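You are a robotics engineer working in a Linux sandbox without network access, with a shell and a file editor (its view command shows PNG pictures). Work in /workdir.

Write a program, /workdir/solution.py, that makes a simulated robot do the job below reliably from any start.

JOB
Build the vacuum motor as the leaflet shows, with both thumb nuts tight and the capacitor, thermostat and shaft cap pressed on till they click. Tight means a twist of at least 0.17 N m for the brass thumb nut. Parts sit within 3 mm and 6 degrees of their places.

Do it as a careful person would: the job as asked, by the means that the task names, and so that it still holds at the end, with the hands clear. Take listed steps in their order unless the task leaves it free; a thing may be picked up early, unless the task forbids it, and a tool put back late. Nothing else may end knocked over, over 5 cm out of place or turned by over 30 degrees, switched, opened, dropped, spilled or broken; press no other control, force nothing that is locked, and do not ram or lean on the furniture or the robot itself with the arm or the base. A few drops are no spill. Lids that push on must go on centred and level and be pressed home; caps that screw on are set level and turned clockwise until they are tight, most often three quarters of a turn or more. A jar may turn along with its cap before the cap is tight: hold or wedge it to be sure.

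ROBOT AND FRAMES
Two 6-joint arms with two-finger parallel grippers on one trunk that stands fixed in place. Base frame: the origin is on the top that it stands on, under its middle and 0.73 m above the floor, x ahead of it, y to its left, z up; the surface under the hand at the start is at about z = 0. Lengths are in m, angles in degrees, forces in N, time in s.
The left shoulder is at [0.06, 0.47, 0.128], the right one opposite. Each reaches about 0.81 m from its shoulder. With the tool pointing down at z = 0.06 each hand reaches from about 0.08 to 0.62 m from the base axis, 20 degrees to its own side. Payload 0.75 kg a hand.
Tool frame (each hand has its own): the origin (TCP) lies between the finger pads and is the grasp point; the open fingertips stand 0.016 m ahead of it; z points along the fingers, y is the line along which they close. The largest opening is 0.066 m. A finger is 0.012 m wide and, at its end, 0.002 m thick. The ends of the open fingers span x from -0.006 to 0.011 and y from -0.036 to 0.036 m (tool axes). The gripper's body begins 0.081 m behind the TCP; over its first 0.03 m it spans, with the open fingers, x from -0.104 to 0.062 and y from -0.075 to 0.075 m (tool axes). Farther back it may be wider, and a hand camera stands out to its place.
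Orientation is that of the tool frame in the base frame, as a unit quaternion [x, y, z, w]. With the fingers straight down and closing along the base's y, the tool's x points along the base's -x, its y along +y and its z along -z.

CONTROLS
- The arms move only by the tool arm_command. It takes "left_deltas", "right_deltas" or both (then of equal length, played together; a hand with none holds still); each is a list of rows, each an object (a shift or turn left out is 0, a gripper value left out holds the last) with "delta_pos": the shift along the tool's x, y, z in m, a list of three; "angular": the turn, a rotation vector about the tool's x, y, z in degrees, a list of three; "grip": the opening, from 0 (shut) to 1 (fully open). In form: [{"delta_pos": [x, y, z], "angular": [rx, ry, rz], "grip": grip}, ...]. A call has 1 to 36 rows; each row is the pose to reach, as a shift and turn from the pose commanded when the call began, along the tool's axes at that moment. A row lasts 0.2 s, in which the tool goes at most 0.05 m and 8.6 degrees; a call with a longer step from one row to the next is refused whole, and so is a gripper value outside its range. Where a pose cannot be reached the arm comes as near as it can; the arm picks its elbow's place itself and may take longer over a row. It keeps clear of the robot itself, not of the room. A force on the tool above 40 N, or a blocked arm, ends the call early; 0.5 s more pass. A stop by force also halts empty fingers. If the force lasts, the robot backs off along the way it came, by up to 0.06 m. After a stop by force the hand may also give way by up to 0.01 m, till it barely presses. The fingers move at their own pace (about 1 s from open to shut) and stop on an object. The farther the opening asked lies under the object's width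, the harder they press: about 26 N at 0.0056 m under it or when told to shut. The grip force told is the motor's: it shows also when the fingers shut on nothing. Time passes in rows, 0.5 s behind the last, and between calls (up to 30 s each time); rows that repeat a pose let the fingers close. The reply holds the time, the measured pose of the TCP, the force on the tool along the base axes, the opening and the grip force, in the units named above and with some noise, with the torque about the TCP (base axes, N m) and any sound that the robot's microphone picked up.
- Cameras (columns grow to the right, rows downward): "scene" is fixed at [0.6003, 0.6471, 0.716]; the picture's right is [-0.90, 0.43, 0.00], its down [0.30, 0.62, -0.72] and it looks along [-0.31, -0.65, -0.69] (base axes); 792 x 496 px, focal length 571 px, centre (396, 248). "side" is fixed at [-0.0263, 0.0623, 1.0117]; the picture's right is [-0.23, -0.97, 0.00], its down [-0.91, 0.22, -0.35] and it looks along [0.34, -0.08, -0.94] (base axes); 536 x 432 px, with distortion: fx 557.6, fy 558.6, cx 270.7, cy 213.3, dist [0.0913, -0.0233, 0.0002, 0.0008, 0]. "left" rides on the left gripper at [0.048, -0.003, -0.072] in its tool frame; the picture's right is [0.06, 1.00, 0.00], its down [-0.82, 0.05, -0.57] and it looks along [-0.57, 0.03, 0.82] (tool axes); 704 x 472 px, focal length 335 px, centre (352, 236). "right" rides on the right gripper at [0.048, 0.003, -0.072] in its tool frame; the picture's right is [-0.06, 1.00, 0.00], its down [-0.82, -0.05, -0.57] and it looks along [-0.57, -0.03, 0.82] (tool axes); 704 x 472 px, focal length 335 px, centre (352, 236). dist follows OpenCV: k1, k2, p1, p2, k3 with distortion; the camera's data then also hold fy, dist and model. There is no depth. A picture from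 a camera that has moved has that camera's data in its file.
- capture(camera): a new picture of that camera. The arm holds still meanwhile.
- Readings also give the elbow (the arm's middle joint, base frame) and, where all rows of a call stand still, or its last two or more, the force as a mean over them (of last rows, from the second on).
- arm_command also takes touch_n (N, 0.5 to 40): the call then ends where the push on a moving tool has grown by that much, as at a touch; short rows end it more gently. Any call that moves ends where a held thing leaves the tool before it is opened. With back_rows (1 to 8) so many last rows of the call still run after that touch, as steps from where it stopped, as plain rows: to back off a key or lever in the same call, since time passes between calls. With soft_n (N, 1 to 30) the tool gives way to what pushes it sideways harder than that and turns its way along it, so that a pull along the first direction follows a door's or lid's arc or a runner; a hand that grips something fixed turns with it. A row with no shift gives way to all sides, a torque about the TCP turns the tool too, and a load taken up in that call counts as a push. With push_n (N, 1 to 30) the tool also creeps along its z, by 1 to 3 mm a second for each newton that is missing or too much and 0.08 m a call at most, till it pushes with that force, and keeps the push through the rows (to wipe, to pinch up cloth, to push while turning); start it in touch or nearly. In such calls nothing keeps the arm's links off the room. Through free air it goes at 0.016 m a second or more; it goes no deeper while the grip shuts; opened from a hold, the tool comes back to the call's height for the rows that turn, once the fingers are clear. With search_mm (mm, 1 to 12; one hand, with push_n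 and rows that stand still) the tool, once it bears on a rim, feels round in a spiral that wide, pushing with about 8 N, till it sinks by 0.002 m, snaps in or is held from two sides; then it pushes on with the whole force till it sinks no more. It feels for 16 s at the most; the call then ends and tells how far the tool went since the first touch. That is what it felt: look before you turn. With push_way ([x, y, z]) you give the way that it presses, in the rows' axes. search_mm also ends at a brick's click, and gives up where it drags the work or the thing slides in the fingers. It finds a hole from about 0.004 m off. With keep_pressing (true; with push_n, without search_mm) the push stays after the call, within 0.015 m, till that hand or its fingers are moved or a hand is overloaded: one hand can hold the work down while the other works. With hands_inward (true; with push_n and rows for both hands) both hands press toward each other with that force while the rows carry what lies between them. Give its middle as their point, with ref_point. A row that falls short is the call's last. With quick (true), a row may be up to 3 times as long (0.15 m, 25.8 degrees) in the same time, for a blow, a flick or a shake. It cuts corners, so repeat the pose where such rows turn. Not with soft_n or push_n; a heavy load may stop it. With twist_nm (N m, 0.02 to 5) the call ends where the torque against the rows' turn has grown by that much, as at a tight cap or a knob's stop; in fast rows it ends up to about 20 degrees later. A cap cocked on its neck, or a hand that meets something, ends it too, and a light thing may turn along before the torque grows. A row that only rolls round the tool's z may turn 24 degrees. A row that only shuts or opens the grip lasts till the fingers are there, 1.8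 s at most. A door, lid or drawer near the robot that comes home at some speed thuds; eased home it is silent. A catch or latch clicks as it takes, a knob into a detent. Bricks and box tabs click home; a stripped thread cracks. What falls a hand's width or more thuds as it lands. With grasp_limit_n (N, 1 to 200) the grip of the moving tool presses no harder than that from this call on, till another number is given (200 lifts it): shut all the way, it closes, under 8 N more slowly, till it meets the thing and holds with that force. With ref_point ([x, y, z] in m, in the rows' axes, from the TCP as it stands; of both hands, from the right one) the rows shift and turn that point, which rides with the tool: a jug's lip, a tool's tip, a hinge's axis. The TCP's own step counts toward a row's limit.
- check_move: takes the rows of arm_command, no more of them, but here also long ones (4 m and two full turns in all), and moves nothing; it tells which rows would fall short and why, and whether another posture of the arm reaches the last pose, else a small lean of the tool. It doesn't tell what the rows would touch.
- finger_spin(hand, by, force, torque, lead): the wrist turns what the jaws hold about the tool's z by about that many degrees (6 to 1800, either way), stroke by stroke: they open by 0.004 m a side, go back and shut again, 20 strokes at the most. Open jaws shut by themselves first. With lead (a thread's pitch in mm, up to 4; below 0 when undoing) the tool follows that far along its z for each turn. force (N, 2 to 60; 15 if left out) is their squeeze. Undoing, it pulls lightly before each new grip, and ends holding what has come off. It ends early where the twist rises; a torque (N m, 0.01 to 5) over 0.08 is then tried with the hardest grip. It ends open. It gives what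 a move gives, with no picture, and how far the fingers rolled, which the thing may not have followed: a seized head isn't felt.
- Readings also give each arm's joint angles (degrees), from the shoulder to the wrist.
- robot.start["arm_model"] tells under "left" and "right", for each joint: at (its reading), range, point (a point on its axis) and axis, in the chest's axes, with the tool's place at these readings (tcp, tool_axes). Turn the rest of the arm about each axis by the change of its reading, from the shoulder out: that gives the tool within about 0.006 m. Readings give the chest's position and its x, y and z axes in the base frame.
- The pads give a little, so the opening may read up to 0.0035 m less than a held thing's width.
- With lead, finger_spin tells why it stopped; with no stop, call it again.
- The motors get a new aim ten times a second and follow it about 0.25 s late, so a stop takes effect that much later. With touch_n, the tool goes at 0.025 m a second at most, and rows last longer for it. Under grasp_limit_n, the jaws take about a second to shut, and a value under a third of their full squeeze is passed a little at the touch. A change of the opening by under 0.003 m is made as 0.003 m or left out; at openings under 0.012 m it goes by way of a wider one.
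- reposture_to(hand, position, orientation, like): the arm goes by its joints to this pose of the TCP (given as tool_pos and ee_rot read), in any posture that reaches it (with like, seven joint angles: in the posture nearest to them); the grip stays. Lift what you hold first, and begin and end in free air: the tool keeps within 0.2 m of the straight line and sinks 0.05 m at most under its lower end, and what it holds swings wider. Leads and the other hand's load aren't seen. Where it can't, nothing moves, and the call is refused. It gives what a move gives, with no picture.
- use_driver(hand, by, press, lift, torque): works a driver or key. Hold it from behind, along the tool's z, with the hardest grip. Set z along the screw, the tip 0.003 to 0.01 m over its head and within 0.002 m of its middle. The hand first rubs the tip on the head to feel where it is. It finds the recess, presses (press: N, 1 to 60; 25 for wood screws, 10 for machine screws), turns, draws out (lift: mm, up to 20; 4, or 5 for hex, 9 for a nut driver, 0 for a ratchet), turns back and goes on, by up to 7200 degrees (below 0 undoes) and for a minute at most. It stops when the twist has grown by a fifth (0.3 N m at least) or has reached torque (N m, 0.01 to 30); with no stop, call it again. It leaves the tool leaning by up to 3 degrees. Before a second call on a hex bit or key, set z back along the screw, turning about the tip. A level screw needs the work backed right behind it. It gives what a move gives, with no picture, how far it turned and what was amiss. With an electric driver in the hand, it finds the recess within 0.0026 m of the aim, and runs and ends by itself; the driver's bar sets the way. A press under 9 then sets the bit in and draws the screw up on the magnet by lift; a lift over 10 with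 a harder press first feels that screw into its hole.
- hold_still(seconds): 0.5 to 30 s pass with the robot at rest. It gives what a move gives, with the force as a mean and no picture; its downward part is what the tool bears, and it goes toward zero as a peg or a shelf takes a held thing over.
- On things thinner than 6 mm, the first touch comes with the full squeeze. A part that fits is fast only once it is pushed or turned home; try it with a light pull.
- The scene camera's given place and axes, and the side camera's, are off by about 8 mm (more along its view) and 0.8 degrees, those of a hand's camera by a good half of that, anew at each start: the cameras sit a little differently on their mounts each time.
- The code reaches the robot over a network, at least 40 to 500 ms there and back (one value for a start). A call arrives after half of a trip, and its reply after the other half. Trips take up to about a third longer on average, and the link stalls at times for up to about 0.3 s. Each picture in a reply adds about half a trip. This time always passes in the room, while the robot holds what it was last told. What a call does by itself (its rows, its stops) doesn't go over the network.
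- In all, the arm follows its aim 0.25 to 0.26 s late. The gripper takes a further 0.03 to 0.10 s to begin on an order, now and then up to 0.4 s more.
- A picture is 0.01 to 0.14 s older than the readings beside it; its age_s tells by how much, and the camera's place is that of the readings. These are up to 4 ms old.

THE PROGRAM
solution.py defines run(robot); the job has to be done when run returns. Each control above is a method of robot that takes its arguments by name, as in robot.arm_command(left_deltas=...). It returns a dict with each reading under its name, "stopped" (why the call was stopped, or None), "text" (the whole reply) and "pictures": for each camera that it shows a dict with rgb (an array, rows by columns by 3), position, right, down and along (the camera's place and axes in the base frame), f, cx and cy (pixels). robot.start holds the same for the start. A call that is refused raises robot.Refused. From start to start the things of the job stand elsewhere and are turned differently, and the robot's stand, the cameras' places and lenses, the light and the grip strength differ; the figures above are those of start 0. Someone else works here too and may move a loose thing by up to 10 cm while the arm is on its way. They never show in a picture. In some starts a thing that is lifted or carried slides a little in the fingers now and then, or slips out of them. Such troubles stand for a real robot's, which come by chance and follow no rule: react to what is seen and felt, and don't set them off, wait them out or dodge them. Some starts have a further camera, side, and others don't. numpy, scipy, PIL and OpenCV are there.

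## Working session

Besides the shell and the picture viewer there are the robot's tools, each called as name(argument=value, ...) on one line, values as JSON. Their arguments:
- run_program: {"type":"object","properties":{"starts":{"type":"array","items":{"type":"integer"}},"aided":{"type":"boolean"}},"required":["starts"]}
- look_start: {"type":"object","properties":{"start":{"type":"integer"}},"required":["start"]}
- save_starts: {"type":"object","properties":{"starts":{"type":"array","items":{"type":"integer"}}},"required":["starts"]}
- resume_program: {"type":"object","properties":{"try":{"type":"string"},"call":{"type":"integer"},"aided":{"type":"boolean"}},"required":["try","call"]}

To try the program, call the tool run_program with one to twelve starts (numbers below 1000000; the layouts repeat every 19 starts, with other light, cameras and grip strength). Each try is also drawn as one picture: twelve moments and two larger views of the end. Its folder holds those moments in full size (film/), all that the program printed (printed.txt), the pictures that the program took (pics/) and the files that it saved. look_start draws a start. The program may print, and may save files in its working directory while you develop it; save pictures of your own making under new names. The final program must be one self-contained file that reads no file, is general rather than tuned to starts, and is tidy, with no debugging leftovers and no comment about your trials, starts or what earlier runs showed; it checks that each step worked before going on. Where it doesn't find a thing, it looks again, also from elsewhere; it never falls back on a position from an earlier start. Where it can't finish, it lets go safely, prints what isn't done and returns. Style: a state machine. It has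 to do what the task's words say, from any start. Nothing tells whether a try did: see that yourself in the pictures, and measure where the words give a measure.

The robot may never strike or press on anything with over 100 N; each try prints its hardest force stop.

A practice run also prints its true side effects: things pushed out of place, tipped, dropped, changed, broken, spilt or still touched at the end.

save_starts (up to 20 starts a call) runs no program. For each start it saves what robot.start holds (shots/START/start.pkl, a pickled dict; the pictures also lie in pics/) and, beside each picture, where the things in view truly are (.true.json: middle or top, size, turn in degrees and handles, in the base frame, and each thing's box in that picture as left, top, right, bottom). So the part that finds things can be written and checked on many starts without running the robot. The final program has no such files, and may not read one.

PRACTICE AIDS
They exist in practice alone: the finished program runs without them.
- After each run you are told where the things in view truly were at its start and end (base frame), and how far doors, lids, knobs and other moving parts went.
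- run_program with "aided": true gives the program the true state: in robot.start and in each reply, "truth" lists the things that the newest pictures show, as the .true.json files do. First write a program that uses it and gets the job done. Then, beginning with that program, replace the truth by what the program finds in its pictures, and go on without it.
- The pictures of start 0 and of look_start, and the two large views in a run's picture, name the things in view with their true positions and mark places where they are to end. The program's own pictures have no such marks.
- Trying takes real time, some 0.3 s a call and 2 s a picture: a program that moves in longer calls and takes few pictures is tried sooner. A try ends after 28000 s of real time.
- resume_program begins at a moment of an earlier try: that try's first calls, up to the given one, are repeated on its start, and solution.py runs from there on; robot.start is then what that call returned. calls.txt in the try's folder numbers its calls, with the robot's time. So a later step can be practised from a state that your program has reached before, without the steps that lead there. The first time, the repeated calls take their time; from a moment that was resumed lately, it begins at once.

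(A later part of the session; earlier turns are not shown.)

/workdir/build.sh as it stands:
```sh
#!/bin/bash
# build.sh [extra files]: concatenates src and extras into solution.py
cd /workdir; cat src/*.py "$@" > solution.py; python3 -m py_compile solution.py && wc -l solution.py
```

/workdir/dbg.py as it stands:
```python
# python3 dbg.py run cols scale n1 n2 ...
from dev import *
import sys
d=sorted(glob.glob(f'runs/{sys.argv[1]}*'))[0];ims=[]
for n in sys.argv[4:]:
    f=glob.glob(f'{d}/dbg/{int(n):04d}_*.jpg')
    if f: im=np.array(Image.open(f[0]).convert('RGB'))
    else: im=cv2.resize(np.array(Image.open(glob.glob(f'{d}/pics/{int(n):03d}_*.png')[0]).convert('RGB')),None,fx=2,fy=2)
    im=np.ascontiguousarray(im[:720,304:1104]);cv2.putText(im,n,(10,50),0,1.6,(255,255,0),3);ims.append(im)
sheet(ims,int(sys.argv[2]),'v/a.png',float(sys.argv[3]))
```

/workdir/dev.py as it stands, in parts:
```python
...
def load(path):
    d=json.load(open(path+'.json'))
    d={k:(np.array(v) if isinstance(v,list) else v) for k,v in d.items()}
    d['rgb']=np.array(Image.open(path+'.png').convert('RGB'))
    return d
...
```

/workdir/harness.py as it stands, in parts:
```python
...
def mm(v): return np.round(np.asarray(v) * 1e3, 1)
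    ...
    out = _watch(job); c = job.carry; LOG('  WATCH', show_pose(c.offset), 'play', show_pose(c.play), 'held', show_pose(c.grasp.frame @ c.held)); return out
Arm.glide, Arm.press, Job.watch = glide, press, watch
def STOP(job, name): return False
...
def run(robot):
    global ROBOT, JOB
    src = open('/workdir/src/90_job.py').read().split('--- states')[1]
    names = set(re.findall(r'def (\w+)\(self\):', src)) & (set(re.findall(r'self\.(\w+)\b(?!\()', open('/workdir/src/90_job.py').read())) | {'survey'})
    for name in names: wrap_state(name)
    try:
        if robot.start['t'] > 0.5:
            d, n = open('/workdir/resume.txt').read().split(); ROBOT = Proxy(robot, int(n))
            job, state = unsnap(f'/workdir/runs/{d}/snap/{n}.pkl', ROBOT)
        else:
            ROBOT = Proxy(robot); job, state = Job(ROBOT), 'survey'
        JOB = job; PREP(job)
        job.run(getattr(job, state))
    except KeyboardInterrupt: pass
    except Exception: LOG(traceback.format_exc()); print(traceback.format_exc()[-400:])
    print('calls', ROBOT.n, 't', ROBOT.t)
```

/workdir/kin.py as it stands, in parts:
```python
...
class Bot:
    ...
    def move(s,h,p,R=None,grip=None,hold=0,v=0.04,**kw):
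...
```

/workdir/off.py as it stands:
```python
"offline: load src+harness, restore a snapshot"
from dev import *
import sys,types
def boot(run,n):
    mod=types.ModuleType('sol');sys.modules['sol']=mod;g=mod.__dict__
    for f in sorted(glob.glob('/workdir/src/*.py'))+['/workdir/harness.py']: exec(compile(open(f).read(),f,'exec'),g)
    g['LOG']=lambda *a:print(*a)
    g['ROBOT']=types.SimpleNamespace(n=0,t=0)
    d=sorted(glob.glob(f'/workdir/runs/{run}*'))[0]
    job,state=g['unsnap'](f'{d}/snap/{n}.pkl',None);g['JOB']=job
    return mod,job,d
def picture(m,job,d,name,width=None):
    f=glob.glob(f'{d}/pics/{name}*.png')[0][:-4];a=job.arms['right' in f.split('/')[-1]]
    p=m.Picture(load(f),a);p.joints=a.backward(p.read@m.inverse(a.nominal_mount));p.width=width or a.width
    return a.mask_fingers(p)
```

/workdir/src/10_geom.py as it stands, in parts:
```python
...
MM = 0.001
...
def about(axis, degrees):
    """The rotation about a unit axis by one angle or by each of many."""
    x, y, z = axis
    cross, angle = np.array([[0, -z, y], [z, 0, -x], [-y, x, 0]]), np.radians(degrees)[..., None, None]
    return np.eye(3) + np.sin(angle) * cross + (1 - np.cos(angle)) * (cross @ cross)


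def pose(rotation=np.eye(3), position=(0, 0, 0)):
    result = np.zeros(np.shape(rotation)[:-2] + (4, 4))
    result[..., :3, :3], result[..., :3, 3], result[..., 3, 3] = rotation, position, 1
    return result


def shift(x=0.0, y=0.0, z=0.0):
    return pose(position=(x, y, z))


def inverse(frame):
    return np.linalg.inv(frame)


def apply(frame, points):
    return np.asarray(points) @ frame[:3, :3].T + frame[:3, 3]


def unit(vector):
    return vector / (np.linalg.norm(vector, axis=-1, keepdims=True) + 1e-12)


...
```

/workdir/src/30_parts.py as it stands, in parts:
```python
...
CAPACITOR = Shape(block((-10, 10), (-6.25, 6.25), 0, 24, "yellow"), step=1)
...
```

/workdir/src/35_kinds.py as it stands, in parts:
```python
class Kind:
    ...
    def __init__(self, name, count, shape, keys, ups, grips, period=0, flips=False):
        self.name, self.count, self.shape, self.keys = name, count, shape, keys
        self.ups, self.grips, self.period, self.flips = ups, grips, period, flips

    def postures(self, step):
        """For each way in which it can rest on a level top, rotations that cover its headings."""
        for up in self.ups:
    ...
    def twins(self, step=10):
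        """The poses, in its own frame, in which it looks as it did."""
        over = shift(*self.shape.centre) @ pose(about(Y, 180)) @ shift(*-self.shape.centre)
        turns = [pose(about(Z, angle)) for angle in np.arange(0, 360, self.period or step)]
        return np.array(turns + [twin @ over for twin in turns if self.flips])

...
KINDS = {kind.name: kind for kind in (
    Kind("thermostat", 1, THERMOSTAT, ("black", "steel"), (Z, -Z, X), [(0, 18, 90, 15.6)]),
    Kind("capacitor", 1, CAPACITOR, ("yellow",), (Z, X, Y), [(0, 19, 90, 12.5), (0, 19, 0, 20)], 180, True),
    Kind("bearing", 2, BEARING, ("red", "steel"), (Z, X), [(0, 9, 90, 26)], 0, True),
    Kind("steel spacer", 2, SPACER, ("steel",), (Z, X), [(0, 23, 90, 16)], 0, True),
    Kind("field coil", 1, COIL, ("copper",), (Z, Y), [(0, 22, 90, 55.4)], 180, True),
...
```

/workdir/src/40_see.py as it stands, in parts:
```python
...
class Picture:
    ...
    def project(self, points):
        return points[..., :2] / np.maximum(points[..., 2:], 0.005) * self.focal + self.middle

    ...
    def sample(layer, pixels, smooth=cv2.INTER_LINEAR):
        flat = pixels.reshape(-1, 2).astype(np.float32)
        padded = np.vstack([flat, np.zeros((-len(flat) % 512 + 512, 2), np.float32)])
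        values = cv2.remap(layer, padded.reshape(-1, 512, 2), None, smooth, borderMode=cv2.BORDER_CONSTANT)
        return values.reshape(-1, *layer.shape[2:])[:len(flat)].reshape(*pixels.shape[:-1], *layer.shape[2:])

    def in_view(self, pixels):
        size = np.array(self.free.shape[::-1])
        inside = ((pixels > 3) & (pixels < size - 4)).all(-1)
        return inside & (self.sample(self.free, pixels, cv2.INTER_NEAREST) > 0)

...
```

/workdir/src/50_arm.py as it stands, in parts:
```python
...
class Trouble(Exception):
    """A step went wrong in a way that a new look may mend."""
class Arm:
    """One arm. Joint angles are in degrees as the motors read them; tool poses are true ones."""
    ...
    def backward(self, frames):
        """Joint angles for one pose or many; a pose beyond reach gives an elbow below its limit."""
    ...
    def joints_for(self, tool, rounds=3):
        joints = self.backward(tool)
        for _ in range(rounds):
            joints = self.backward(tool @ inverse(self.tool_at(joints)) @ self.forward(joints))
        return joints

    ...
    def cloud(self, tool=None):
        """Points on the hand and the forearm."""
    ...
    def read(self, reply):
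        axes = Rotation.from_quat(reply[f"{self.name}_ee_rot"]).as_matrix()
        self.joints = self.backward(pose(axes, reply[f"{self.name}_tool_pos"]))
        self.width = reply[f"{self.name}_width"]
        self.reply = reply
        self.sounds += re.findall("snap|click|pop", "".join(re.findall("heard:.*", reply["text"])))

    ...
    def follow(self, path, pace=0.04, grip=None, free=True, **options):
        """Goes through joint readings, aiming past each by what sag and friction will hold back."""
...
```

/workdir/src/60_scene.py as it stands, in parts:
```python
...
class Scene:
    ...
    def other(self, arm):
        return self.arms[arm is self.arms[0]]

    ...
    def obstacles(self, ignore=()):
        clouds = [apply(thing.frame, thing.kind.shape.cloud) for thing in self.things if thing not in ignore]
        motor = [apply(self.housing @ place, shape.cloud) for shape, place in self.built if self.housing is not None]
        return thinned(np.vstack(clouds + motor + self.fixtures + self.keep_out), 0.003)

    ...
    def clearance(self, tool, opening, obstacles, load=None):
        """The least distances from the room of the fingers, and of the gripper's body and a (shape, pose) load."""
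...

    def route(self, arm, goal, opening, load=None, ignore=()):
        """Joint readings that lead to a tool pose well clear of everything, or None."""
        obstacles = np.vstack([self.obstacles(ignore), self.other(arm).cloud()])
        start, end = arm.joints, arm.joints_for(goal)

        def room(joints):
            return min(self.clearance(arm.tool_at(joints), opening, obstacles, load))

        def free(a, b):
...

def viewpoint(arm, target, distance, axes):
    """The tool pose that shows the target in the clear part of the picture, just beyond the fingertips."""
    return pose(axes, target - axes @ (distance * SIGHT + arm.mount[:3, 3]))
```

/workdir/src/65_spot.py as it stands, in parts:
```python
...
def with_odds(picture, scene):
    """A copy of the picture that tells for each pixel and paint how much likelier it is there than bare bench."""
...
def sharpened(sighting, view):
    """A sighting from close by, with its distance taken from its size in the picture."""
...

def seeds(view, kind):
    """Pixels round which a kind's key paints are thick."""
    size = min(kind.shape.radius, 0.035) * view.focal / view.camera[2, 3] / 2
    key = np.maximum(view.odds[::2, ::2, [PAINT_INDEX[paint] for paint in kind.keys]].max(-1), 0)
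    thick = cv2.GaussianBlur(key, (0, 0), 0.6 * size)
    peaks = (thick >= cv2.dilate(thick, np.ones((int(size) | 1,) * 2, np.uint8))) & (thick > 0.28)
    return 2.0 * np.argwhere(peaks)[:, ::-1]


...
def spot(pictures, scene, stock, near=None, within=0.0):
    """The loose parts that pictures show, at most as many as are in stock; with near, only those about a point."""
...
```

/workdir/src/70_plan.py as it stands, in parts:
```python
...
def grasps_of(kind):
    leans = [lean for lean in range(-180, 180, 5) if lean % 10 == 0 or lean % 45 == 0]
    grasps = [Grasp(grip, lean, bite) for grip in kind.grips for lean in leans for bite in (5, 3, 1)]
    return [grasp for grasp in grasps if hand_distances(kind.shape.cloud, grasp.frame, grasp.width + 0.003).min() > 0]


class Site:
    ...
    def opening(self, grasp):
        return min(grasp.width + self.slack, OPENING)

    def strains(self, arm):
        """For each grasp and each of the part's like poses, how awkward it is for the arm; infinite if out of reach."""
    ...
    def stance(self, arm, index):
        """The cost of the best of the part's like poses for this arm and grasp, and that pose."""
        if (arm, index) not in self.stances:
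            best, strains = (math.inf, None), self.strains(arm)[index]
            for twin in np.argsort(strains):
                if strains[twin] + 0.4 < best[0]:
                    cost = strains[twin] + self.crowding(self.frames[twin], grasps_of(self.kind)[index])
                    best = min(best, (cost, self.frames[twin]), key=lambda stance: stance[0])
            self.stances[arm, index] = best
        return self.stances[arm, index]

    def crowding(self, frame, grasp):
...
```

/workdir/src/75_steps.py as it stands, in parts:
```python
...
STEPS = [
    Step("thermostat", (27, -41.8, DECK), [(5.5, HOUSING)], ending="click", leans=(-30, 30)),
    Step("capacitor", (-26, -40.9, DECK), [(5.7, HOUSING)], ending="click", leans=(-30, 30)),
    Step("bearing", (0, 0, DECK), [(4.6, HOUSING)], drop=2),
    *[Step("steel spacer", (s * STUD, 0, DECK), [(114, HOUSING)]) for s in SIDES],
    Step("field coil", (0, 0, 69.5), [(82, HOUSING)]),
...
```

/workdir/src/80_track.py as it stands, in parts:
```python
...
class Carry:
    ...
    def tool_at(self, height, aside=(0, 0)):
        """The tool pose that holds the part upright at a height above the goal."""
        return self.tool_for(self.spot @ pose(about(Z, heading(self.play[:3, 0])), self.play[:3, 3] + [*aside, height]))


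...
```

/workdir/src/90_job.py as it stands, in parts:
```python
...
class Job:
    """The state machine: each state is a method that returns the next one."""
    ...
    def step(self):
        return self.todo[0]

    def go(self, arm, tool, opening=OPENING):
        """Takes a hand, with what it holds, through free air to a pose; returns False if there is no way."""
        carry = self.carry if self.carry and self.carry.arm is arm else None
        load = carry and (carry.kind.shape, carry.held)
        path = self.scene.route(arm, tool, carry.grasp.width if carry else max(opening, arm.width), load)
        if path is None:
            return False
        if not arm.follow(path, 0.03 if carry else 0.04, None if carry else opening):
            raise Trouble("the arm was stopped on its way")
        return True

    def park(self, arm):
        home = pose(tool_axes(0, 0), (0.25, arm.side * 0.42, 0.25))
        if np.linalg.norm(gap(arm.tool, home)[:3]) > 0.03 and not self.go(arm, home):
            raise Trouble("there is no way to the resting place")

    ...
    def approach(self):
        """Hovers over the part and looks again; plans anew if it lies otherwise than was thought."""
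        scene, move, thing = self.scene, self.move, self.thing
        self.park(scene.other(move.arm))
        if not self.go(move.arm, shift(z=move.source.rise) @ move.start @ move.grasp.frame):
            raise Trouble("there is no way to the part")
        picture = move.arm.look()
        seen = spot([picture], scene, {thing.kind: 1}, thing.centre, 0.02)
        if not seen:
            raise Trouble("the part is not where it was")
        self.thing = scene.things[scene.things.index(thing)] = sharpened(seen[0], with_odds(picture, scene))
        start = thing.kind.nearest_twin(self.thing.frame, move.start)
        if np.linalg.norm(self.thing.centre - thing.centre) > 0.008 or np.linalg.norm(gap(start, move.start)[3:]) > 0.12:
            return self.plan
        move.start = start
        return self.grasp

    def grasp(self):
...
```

```bash
cd /workdir && cat > t24.py <<'EOF'
from off import *
m,job,d=boot('021',182)
a=job.move.arm;mv=job.move;sc=job.scene;c=job.carry
T=m.shift(z=.012)@sc.housing@m.shift(z=job.step.gates[0][0]-job.step.drop)@m.inverse(sc.housing)@mv.end@mv.grasp.frame
print(T.round(2));ob=sc.obstacles()
for h in np.arange(0,.2,.015):
    U=m.shift(z=h)@T;print(round(h*1e3),m.mm(sc.clearance(U,mv.grasp.width,ob,(c.kind.shape,c.held))),a.joints_for(U))
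print(m.mm(sc.clearance(a.tool,mv.grasp.width,ob,(c.kind.shape,c.held))))
EOF
python3 t24.py; python3 dbg.py 021 3 0.6 145 158 159
```

```text
[[ 0.8 -0.  -0.6  0.3]
 [-0.  -1.   0.   0.1]
 [-0.6  0.  -0.8  0.1]
 [ 0.   0.   0.   1. ]]
0 [ 7.  12.2] [-45.5  45.5  53.9 -25.6 109.  131.4]
15 [ 6.9 19.8] [-45.5  44.9  52.1 -26.1 111.1 130.1]
30 [ 7.1 22.4] [-45.5  44.5  50.  -26.6 113.3 128.8]
45 [ 6.8 22.4] [-45.5  44.3  47.6 -27.2 115.6 127.4]
60 [ 8.1 22.1] [-45.5  44.2  44.8 -27.9 118.1 125.8]
75 [12.9 22. ] [-45.5  44.4  41.5 -28.8 120.7 123.9]
90 [17.8 22. ] [-45.5  45.   37.6 -29.9 123.5 121.8]
105 [22.7 22. ] [-45.5  46.1  32.7 -31.4 126.7 119.2]
120 [32.9 22.8] [-45.5  48.2  25.8 -33.6 130.6 115.7]
135 [40.  37.7] [-45.5  54.   11.2 -38.9 137.3 108.1]
150 [40. 40.] [-45.5  52.8  11.2 -39.9 138.3 106.8]
165 [40. 40.] [-45.5  51.5  11.2 -40.9 139.2 105.5]
180 [40. 40.] [-45.5  50.3  11.2 -41.9 140.1 104.2]
195 [40. 40.] [-45.5  49.1  11.2 -42.9 140.9 102.9]
[40.  37.6]
```

View /workdir/v/a.png

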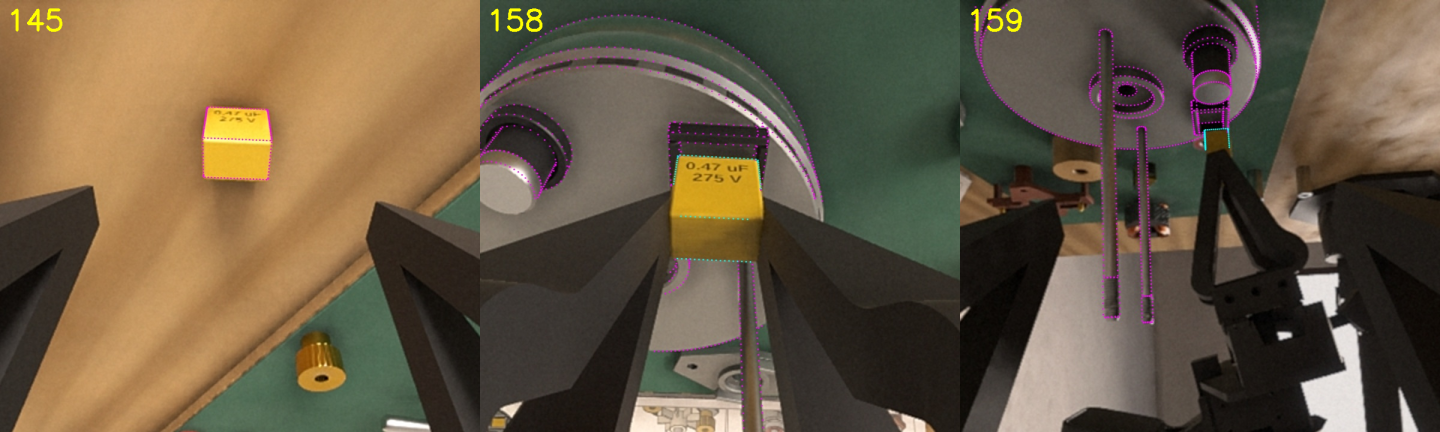

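```bash
cd /workdir && python3 - <<'EOF'
p='src/60_scene.py';s=open(p).read()
a=s.index("    def route(self");b=s.index("def viewpoint")
s=s[:a]+'''    def way_out(self, arm, tool, opening, obstacles, load=None):
        """Joint readings along a straight way from a tight place into free air, or None."""
        tight = min(self.clearance(tool, opening, obstacles, load))
        if tight > 0.02:
            return []
        for way in [Z, -tool[:3, 2]] + [unit(up * Z + about(Z, side)[:, 0]) for up in (1, 0.2) for side in range(0, 360, 45)]:
            tools = np.array([shift(*way * length) @ tool for length in np.arange(0.012, 0.2, 0.012)])
            spare = arm.spare(arm.backward(tools))
            for count, each in enumerate(tools):
                room = min(self.clearance(each, opening, obstacles, load))
                if spare[count] < 0 or room < max(tight - 0.0015, min(0.7 * tight, 0.01)):
                    break
                if room > 0.024:
                    return [arm.joints_for(passed) for passed in tools[:count + 1]]
        return None

    def route(self, arm, goal, opening, load=None):
        """Legs of joint readings that lead to a tool pose clear of everything, or None."""
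        obstacles = np.vstack([self.obstacles(), self.other(arm).cloud()])
        out, into = (self.way_out(arm, tool, opening, obstacles, load) for tool in (arm.tool, goal))
        if out is None or into is None:
            return None
        into = into[::-1] + [arm.joints_for(goal)]
        start, end = ([arm.joints] + out)[-1], into[0]

        def free(a, b):
            count = math.ceil(abs(b - a).max() / 2) + 1
            shares = sorted(np.arange(1, count + 1) / count, key=lambda share: abs(share - 0.5))
            return all(min(self.clearance(arm.tool_at(a + share * (b - a)), opening, obstacles, load)) > 0.017 for share in shares)

        def raised(joints, height):
            tool = arm.tool_at(joints)
            inward = unit((arm.shoulder - tool[:3, 3]) * [1, 1, 0])
            for back in (0, 0.02, 0.04, 0.07, 0.1):
                higher = arm.joints_for(shift(*(inward * back + Z * height)) @ tool)
                if arm.spare(higher) > -2 and abs(higher - joints).max() < 60:
                    return [higher]
            return []

        hub = np.r_[start[0], -22, 100, 0, 85, start[5]], np.r_[end[0], -22, 100, 0, 85, end[5]]
        heights = (0, 0.05, 0.11, 0.2)
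        for up, down in sorted(itertools.product(heights, heights), key=sum):
            for middle in ([], list(hub)):
                path = [start] + (raised(start, up) if up else []) + middle + (raised(end, down) if down else []) + [end]
                if all(free(a, b) for a, b in zip(path, path[1:])):
                    return [leg for leg in (out, path[1:], into[1:]) if leg]
        return None


'''+s[b:]
open(p,'w').write(s)

p='src/70_plan.py';s=open(p).read()
s=s.replace("cost = strains[twin] + self.crowding(self.frames[twin], grasps_of(self.kind)[index])\n                    best = min(best, (cost, self.frames[twin]), key=lambda stance: stance[0])",
"""frame, grasp = self.frames[twin], grasps_of(self.kind)[index]
                    cost, over = strains[twin] + self.crowding(frame, grasp), shift(z=self.rise) @ frame @ grasp.frame
                    if cost < best[0] and self.scene.way_out(arm, over, self.opening(grasp), self.obstacles) is not None:
                        best = cost, frame""")
open(p,'w').write(s)

p='src/35_kinds.py';s=open(p).read()
s=s.replace('(Z, X, Y), [(0, 19, 90, 12.5), (0, 19, 0, 20)], 180, True)','(Z, X, Y), [(0, 19, 90, 12.5), (0, 19, 0, 20)], 180)')
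s=s.replace('''        over = shift(*self.shape.centre) @ pose(about(Y, 180)) @ shift(*-self.shape.centre)
''','')
s=s.replace("twin @ over for","twin @ self.over for")
s=s.replace("period, flips\n\n","period, flips\n        self.over = shift(*shape.centre) @ pose(about(Y, 180)) @ shift(*-shape.centre)\n\n",1)
open(p,'w').write(s)

p='src/65_spot.py';s=open(p).read()
s=s.replace('''def seeds(view''','''def print_on_top(picture, frame):
    """How much more print the capacitor shows near its top than near its foot, for its pose in the camera's frame."""
    side = -np.sign(frame[:3, 1] @ frame[:3, 3])
    if abs(frame[:3, 1] @ unit(frame[:3, 3])) < 0.25:
        return 0.0
    marks = []
    for middle in (17.5, 6.5):
        patch = np.array([[(x, side * 6.25, middle + z) for x in np.linspace(-6, 6, 25)] for z in np.linspace(-3, 3, 13)]) * MM
        pixels = picture.project(apply(frame, patch))
        if not picture.in_view(pixels).all():
            return 0.0
        tone = picture.sample(picture.tone, pixels)[..., 0]
        marks.append((np.percentile(tone, 90, axis=1) - tone.mean(1)).mean())
    return marks[0] - marks[1]


def seeds(view''')
open(p,'w').write(s)

p='src/90_job.py';s=open(p).read()
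a=s.index("        path = self.scene.route(");b=s.index("    def park")
s=s[:a]+'''        legs = self.scene.route(arm, tool, carry.grasp.width if carry else max(opening, arm.width), load)
        for leg in legs or ():
            if not arm.follow(leg, 0.03 if carry else 0.04, None if carry else opening):
                raise Trouble("the arm was stopped on its way")
        return legs is not None

'''+s[b:]
open(p,'w').write(s)
EOF
cat > t24.py <<'EOF'
from off import *
m,job,d=boot('021',182);sc=job.scene;K=m.KINDS['capacitor']
import time
for f in sorted(glob.glob(d+'/pics/*.png')):
    p=picture(m,job,d,f.split('/')[-1][:3],.066)
    n=f.split('/')[-1]
    if n[:3] in('141','160','180','161','179','181','142','140','159'): pass
    s=m.spot([p],sc,{K:1})
    if s and s[0].quality>1:
        s=m.sharpened(s[0],m.with_odds(p,sc));print(n,round(s.quality,2),m.mm(s.centre),s.frame[:3,2].round(1),round(m.print_on_top(p,m.inverse(p.camera)@s.frame),3))
for n in range(19):
    try:
        T=pickle.load(open(f'v/things{n}.pkl','rb'));print(n,[np.round(t[1][2,:3],1).tolist() for t in T if t[0]=='capacitor'],end=' ')
    except Exception as e: print(e)
EOF
python3 t24.py
```

```text
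    seen capacitor q1.71 at [241.8 366.5  19.6] was [241.8 366.4  19.2] tilt 90
141_left.png 1.71 [241.8 366.5  19.6] [-0.2  1.  -0. ] 0.08
    seen capacitor q1.68 at [136.2   0.3   5.7] was [136.3   0.3   6. ] tilt 91
160_right.png 1.68 [136.2   0.3   5.7] [-0.5  0.9 -0. ] 0.063
    seen capacitor q1.56 at [137.8  -1.4  11.2] was [137.8  -1.4  11.8] tilt 1
181_left.png 1.56 [137.8  -1.4  11.2] [-0.  0.  1.] -0.062
0 [] 1 [] 2 [] 3 [] 4 [] 5 [] 6 [] 7 [] 8 [] 9 [] 10 [] 11 [] 12 [] 13 [] 14 [] 15 [] 16 [] 17 [] 18 [] 
```

```bash
cd /workdir && python3 - <<'EOF'
p='src/90_job.py';s=open(p).read()
s=s.replace('''        self.thing = scene.things[scene.things.index(thing)] = sharpened(seen[0], with_odds(picture, scene))
''','''        self.thing = scene.things[scene.things.index(thing)] = sharpened(seen[0], with_odds(picture, scene))
        if thing.kind.shape is CAPACITOR:
            mark = print_on_top(picture, inverse(picture.camera) @ self.thing.frame)
            if mark + 0.02 * self.thing.frame[:3, 2] @ thing.frame[:3, 2] < 0:
                self.thing.frame = self.thing.frame @ thing.kind.over
''')
open(p,'w').write(s)
p='harness.py';s=open(p).read()
s=s.replace("Arm.glide, Arm.press, Job.watch =","""_send = Arm.send
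def send(a, aims, grip=None, **o):
    q0, a0, sag = a.joints.copy(), a.aim.copy(), a.sag.copy(); out = _send(a, aims, grip, **o); r = a.reply
    with open('sends.pkl', 'ab') as f: pickle.dump((ROBOT.n, a.name, q0, a0, np.array(aims), a.joints.copy(), sag, r[a.name + '_contact_force'], r[a.name + '_moment'], ROBOT.t, out), f)
    return out
Arm.send = send
Arm.glide, Arm.press, Job.watch =""")
open(p,'w').write(s)
EOF
cat > exp.py <<'EOF'
def STOP(job,name): return name=='choose' and len(job.todo)<=len(STEPS)-6
EOF
./build.sh harness.py exp.py; echo "021_start2 107" > resume.txt
```

```text
1989 solution.py
```

resume_program(try="021_start2", call=107)

```text
start 2: the program ran to its end; ended at 628 s after 176 calls; force stops 0; side effects: none; picture: runs/022_start2/film.png
truly, at the start (base frame, m): motor housing middle [0.318, 0.085, 0.092], turned -90.0 degrees; ball bearing middle [0.28, 0.214, 0.018], turned -18.0 degrees; ball bearing middle [0.374, -0.283, 0.018], turned 163.0 degrees; long steel spacer middle [0.175, 0.339, 0.016], turned -57.0 degrees; short nylon spacer middle [0.258, -0.179, 0.022], turned 114.0 degrees; long steel spacer middle [0.233, 0.31, 0.028], turned 87.0 degrees; short nylon spacer middle [0.398, -0.225, 0.022], turned 7.0 degrees; field coil middle [0.365, 0.412, 0.03], turned -96.0 degrees; armature middle [0.359, -0.046, 0.031], turned -71.0 degrees; brush plate middle [0.458, 0.3, 0.029], turned -90.0 degrees; carbon brush middle [0.345, 0.279, 0.021], turned -30.0 degrees; carbon brush middle [0.428, -0.134, 0.021], turned -139.0 degrees; end bracket middle [0.471, 0.138, 0.019], turned -107.0 degrees; cooling fan middle [0.331, -0.159, 0.024], turned 30.0 degrees; brass thumb nut middle [0.225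, -0.065, 0.023], turned -51.0 degrees; brass thumb nut middle [0.484, -0.182, 0.023], turned 90.0 degrees
truly, at the end (base frame, m): motor housing middle [0.317, 0.087, 0.092], turned -91.0 degrees; ball bearing middle [0.317, 0.087, 0.062], turned 162.0 degrees; ball bearing middle [0.374, -0.283, 0.018], turned 163.0 degrees; long steel spacer middle [0.317, 0.048, 0.072], turned 51.0 degrees; short nylon spacer middle [0.258, -0.179, 0.022], turned 114.0 degrees; long steel spacer middle [0.318, 0.125, 0.072], turned 75.0 degrees; short nylon spacer middle [0.398, -0.225, 0.022], turned 7.0 degrees; field coil middle [0.317, 0.088, 0.099], turned -91.0 degrees; armature middle [0.364, -0.058, 0.031], turned -71.0 degrees; brush plate middle [0.458, 0.3, 0.029], turned -90.0 degrees; carbon brush middle [0.345, 0.279, 0.021], turned -30.0 degrees; carbon brush middle [0.428, -0.134, 0.021], turned -139.0 degrees; end bracket middle [0.471, 0.138, 0.019], turned -107.0 degrees; cooling fan middle [0.331, -0.159, 0.024], turned 30.0 degrees; brass thumb nut middle [0.225, -0.065, 0.023], turned -51.0 degrees; brass thumb nut middle [0.484, -0.182, 0.023], turned 90.0 degrees
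calls 283 t 626.0
```

```bash
cd /workdir && cat > lg.sh <<'EOF'
#!/bin/bash
# lg.sh run [from] [to] [pattern to exclude]: compact log; glides only while near the motor
grep -v "${4:- fit }" $(ls -d /workdir/runs/$1*|head -1)/log.txt | awk -v a=${2:-0} -v b=${3:-99999} '($1+0>=a && $1+0<=b) || $1+0==0' | grep -v 'glide . miss[^o]*$\|PLAN\|APPROACH\|GRASP\|CHOOSE' | sed 's/  */ /g;s/\[ /[/g;s/ \]/]/g;s/glide . miss.* off /off /;s/ play \[0. 0. 0.\] \[0. 0. 0.\]//;s/ M\[[^]]*\]//' | cut -c1-170
EOF
./lg.sh 022
```

```text
107 0s move left lean -80 (0, 19, 0, 20) cost 2.6 [130. -10.4 6.2]
111 242s seen capacitor q1.57 at [241.3 366.5 18.8] was [241.2 366.6 18.7] tilt 90
111 242s move left lean -90 (0, 19, 0, 20) cost 2.4 [130. -10.4 6.2]
113 252s seen capacitor q1.74 at [241.9 366.5 19.7] was [241.9 366.4 19.3] tilt 89
120 264s PUT_DOWN capacitor cpu9
127 281s move left lean 50 (0, 19, 0, 20) cost 5.5 [136. -0. 0.]
129 288s seen capacitor q1.68 at [136.5 -0.7 6.2] was [136.6 -0.7 6.2] tilt 90
136 300s PUT_DOWN capacitor cpu12
141 316s ! arm_command None ["left hand out of reach, approached as far as the arm can: row 5 (row 5: the arm would meet the robot's body; short by 0.003 m and 0.0 degree
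143 320s ! arm_command None ["left hand out of reach, approached as far as the arm can: row 1 (row 1: the arm would meet the robot's body; short by 0.012 m and 2.0 degree
145 322s ! arm_command None ["left hand out of reach, approached as far as the arm can: row 1 (row 1: the arm would meet the robot's body; short by 0.004 m and 1.0 degree
145 322s move left lean 10 (0, 19, 0, 20) cost 1.8 goal
149 330s seen capacitor q1.69 at [136.4 0.1 11.9] was [136.4 0.1 12.] tilt 0
156 343s BRING capacitor cpu13
160 356s INSERT capacitor cpu14
162 356s WATCH [0.3 1.2 13.1] [0.7 -0.1 0.2] held [0. 1.3 0.7] [0.9 -0.1 0.2]
163 359s off [0.4 -0.5 11.2] [0.3 0. 0.1] F[0.2, -0.8, 3.9] w18.8 
165 359s WATCH [0.3 -0.1 11.] [0.3 0. -0.] held [0.1 1.3 0.7] [0.9 -0.2 0.2]
166 362s off [-0.3 0.5 3.7] [0. 0.1 -0.3] F[0.1, -0.6, 4.3] w18.8 
167 364s off [0.2 -0.4 -4.] [-0.1 -0.2 0.2] F[0.1, -1.1, 4.4] w18.8 
167 364s LOWER capacitor cpu15
168 366s off [-0.1 -0.8 -4.9] [-0.2 -0.1 -0.] F[-0.4, -0.3, 13.9] w18.8 
169 368s press 12 off [-0.1 -0.9 -4.9] [-0. 0. 0.1] F[-2.4, 4.9, 11.7] w18.8 
170 370s ! arm_command None ['heard: snap']
170 370s press 17 off [-0. -0.7 -5.7] [0.2 0.1 0.1] F[-0.4, -2.4, 18.9] w18.8 ['snap']
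171 371s RELEASE capacitor cpu15
175 375s move left lean 40 (0, 9, 90, 26) cost 4.5 goal
179 390s seen bearing q1.81 at [279.3 213.3 18.4] was [279.4 213.4 18.3] tilt 0
186 402s BRING bearing cpu20
190 424s INSERT bearing cpu20
192 424s WATCH [6.2 -0.7 5.3] [-0.6 -0.6 0.3] held [2.5 -0. 0.5] [0.2 0.5 -0.]
193 428s off [-1.3 0.8 14.7] [0.6 0.6 0.3] F[-11.6, 10.9, -1.9] w24.0 
195 428s WATCH [-0.8 2.7 15.2] [0.7 0.5 0.2] held [2.4 -0. 0.5] [0.3 0.5 -0.]
196 432s off [-1. 0.1 5.1] [0.2 0.3 0.3] F[1.0, -1.5, 3.7] w24.0 
197 434s off [-0.4 -1.5 -3.6] [0.1 -0.2 0.6] F[-4.0, 5.5, 3.7] w24.0 
197 434s LOWER bearing cpu22
198 435s off [-0.5 -1.5 -3.6] [0.3 -0.3 0.9] F[6.4, -4.5, 10.1] w24.0 
199 436s RELEASE bearing cpu22
203 440s move left lean 20 (0, 23, 90, 16) cost 2.3 goal
208 458s seen steel spacer q1.17 at [232.3 308.8 28.1] was [232.4 308.7 27.9] tilt 1
215 470s BRING steel spacer cpu24
218 482s INSERT steel spacer cpu24
220 482s WATCH [0.4 -1.6 10.2] [0.2 -0.3 0.] held [-0.4 0. 0.9] [0.2 -0.3 0.]
221 486s off [0.5 -0.1 10.5] [0. 0.1 -0.1] F[-4.9, 6.7, -5.1] w14.6 
223 486s WATCH [1.4 -0.1 10.7] [-0. -0.1 -0.] held [-0.4 0. 0.9] [0.2 -0.4 0.]
224 490s off [-0.6 -0.1 3.9] [-0.1 0.1 0.1] F[5.9, -8.5, 2.4] w14.6 
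225 492s off [0.2 0.1 -4.8] [0.2 -0.3 0.3] F[0.5, 0.8, 3.0] w14.6 
225 492s LOWER steel spacer cpu25
226 498s off [0.2 0.7 -113.2] [0.2 -0.1 0.6] F[-4.4, 3.0, 12.1] w14.6 
227 499s RELEASE steel spacer cpu25
231 504s move left lean 20 (0, 23, 90, 16) cost 2.8 goal
234 517s seen steel spacer q1.34 at [174. 337. 16.2] was [173.9 337. 16.1] tilt 1
241 529s BRING steel spacer cpu28
244 545s INSERT steel spacer cpu29
246 545s WATCH [-2.1 -3.2 4.6] [-0.3 1. -0.6] held [-1. -0. 0.1] [-0. 0.1 0.]
247 548s off [0.8 1.1 11.7] [0.1 -0.4 -0.6] F[2.6, -2.9, -4.5] w14.8 
249 548s WATCH [2. 1.4 12.3] [0.2 -0.4 -0.5] held [-1. -0. 0.1] [-0. 0.1 0.]
250 552s off [-0.5 -0.5 5.4] [-0.1 -0.1 -0.3] F[5.2, -8.7, 1.7] w14.8 
251 555s off [-0.6 0.8 -3.6] [0.3 -0.3 -0.1] F[1.0, -0.6, 3.8] w14.8 
251 555s LOWER steel spacer cpu30
252 561s off [-0.8 1. -113.5] [0.2 -0.2 -0.1] F[-0.6, 0.1, 7.4] w14.8 
253 562s RELEASE steel spacer cpu30
257 567s move left lean 0 (0, 22, 90, 55.4) cost 1.6 goal
260 578s seen field coil q1.33 at [363.2 410.6 30.9] was [363.7 410.2 30.5] tilt 1
267 591s BRING field coil cpu32
270 605s INSERT field coil cpu32
272 605s WATCH [-0.1 -0.7 3.1] [-0.2 1.1 -0.1] held [-1.8 0.2 0.1] [0.6 0.5 0.1]
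273 609s off [0.6 0.5 10.2] [0.5 -0.3 -0.] F[2.1, -4.4, -10.1] w55.6 
275 609s WATCH [1.7 0.8 10.3] [0.5 -0.5 -0.1] held [-1.9 0.2 0.2] [0.5 0.3 0.1]
276 613s off [-0.7 -1. 6.6] [-0. -0.3 0.2] F[1.5, -3.2, -1.4] w55.6 
277 615s off [-0.2 -0.3 -2.1] [-0. -0.3 -0.2] F[0.2, -1.9, -1.9] w55.6 
277 615s LOWER field coil cpu34
278 620s off [-0.6 -0.4 -81.2] [0.2 -0.3 -0.1] F[0.3, -0.3, -1.6] w55.6 
279 621s RELEASE field coil cpu34
```

```bash
cd /workdir && cat > t26.py <<'EOF'
from dev import *
import sys
def sends(run):
    out=[]
    with open(glob.glob(f'runs/{run}*')[0]+'/sends.pkl','rb') as f:
        while 1:
            try: out.append(pickle.load(f))
            except EOFError: return out
np.set_printoptions(precision=2)
if __name__=='__main__':
  lo,hi=int(sys.argv[2]),int(sys.argv[3])
  for n,name,q0,a0,aims,q1,sag,F,M,t,ok in sends(sys.argv[1]):
    if lo<=n<=hi:
        seq=np.vstack([a0,aims]);d=np.diff(seq,axis=0);last=np.array([next((x for x in d[::-1,j] if abs(x)>1e-6),0) for j in range(6)])
        print(n,name[0],len(aims),'dq',(q1-q0).round(1).tolist(),'last',''.join('+-'[int(x<0)] if x else '0' for x in last),'aim-q',(aims[-1]-q1).round(2).tolist())
EOF
python3 t26.py 022 176 199; python3 t26.py 022 258 281
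```

```text
176 r 20 dq [-39.0, -39.9, 9.6, -48.2, 61.4, 83.1] last --+-++ aim-q [-0.56, -0.81, 0.03, -0.06, -0.02, -0.41]
177 l 6 dq [-0.0, -2.8, -7.8, -0.6, 10.7, 1.7] last +---++ aim-q [0.1, -2.32, -1.04, -0.58, 0.19, 0.14]
178 l 8 dq [-9.5, -11.0, 41.6, 42.7, -22.6, -47.3] last --++-- aim-q [-0.05, -1.93, -0.18, 0.14, -0.21, -0.37]
180 l 4 dq [0.6, 3.1, 1.2, 2.9, -2.3, -3.5] last ++++-- aim-q [-0.08, -0.7, -0.37, -0.44, -0.02, -0.22]
181 l 6 dq [-0.4, 2.8, 0.8, 2.2, -1.9, -3.7] last -+++-- aim-q [-0.4, -0.68, -0.34, -0.32, -0.08, -0.48]
182 l 3 dq [-0.1, 1.3, 0.4, 1.6, -1.3, -2.7] last ++++-- aim-q [-0.2, -0.64, -0.42, -0.51, 0.27, -0.0]
183 l 1 dq [-0.0, 0.0, -0.0, -0.0, 0.0, -0.1] last ---+-- aim-q [-0.2, -1.34, -0.79, -0.44, 0.13, -0.11]
184 l 1 dq [0.0, 0.0, -0.1, -0.0, 0.0, 0.1] last 000000 aim-q [-0.23, -1.34, -0.73, -0.41, 0.12, -0.2]
185 l 8 dq [-0.0, -6.0, -1.8, -5.3, 4.1, 8.4] last +---++ aim-q [-0.15, -1.6, -1.5, -1.01, 0.86, 0.54]
188 l 54 dq [35.1, 46.9, -84.6, -79.3, 65.6, 252.6] last -+--+- aim-q [0.22, -1.26, -0.06, -1.45, -0.22, -0.18]
189 l 10 dq [-7.1, -1.0, 6.3, -3.6, -7.4, -5.7] last -++--- aim-q [0.11, -2.3, 0.2, -1.22, -0.57, -0.17]
190 r 22 dq [59.7, 49.5, -16.1, -49.3, -66.6, 50.7] last ++---+ aim-q [-0.11, -0.86, -0.44, -0.24, -0.55, 0.02]
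193 l 3 dq [0.4, -0.2, -2.1, 0.2, 0.8, 0.1] last ++-+++ aim-q [0.45, -1.25, -0.4, -1.05, -0.08, -0.04]
196 l 5 dq [0.2, 0.4, 1.4, 0.4, -1.1, 0.7] last ++++-+ aim-q [0.39, -1.13, 0.46, -1.1, -0.38, 0.1]
197 l 5 dq [0.2, 0.3, 1.4, -0.1, -1.1, 0.6] last -+++-+ aim-q [-0.13, -0.88, -0.1, -0.91, -0.23, -0.02]
198 l 3 dq [0.1, -0.1, 0.3, -0.2, -0.2, -0.0] last -+++-+ aim-q [-0.11, -0.95, 0.49, -0.62, -0.63, 0.28]
199 l 1 dq [-0.0, 0.1, -0.2, 0.0, 0.3, 0.0] last +---+- aim-q [0.23, -1.91, 0.19, -1.22, -0.43, -0.13]
258 r 18 dq [-61.3, -33.0, 18.2, 34.6, 50.7, -34.1] last --+++- aim-q [-0.8, -0.58, -0.25, 0.33, 0.26, -0.92]
259 l 22 dq [44.8, -16.9, 43.6, 5.0, -8.7, 69.5] last -+++-- aim-q [0.34, -0.52, 0.41, -0.8, -0.23, 0.11]
261 l 4 dq [-0.1, 2.6, 2.1, 0.8, -3.2, -0.6] last -+++-- aim-q [0.2, -0.7, 0.64, -1.11, -0.57, 0.61]
262 l 5 dq [0.0, 1.7, 2.0, 0.0, -3.9, 0.2] last +++--+ aim-q [0.34, -0.56, 0.47, -1.7, -0.37, 1.07]
263 l 3 dq [0.0, 1.0, 0.7, -0.6, -1.8, 0.4] last +++--+ aim-q [0.33, -0.5, 0.31, -1.36, -0.1, 0.9]
264 l 1 dq [0.1, 0.0, 0.0, -0.1, 0.0, 0.3] last +----- aim-q [0.28, -1.22, 0.01, -1.36, -0.2, 0.51]
265 l 1 dq [-0.0, 0.0, -0.0, 0.1, 0.1, -0.2] last 000000 aim-q [0.31, -1.25, 0.05, -1.44, -0.31, 0.67]
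266 l 8 dq [0.1, -3.2, -3.5, -0.1, 7.7, 0.2] last ---++- aim-q [0.21, -2.5, -0.34, -1.02, -0.33, 0.34]
268 l 27 dq [-44.1, 24.1, -63.1, -0.8, 39.2, -48.6] last ++-+++ aim-q [0.3, -1.6, -0.84, -0.43, -0.16, -0.29]
269 l 4 dq [0.0, -0.2, 5.5, 0.5, -4.9, -0.6] last --+--+ aim-q [0.32, -3.73, 0.0, -0.56, -0.68, -0.34]
270 r 19 dq [64.0, 33.5, -21.2, -34.0, -47.7, 33.5] last ++---+ aim-q [0.14, -0.46, -1.12, -0.31, -0.02, -0.02]
273 l 3 dq [0.2, -1.1, 0.3, -0.3, -0.8, 0.2] last +----+ aim-q [0.61, -3.23, -1.35, -0.94, -0.02, -0.04]
276 l 4 dq [0.2, -0.3, 1.2, -0.3, -0.4, -0.1] last +++--+ aim-q [0.53, -1.62, -0.48, -0.7, -0.19, -0.04]
277 l 5 dq [0.0, 0.1, 1.6, -0.0, -1.6, 0.4] last -+++-+ aim-q [0.18, -1.43, -0.51, -0.25, -0.16, -0.18]
278 l 21 dq [-0.0, 1.4, 13.0, 0.2, -14.5, -0.1] last -+++-- aim-q [0.32, -1.25, -0.63, -0.56, -0.13, -0.31]
279 l 1 dq [0.0, 0.0, -0.0, -0.0, 0.2, 0.1] last +---++ aim-q [0.35, -2.35, -0.91, -0.55, -0.16, -0.23]
280 l 1 dq [0.0, -0.1, -0.0, 0.0, 0.0, 0.0] last 000000 aim-q [0.35, -2.27, -0.86, -0.57, -0.17, -0.23]
281 l 11 dq [0.0, -1.9, -16.5, 0.0, 17.5, -0.0] last ++--+- aim-q [0.35, -1.11, -0.88, -0.62, 0.08, -0.22]
```

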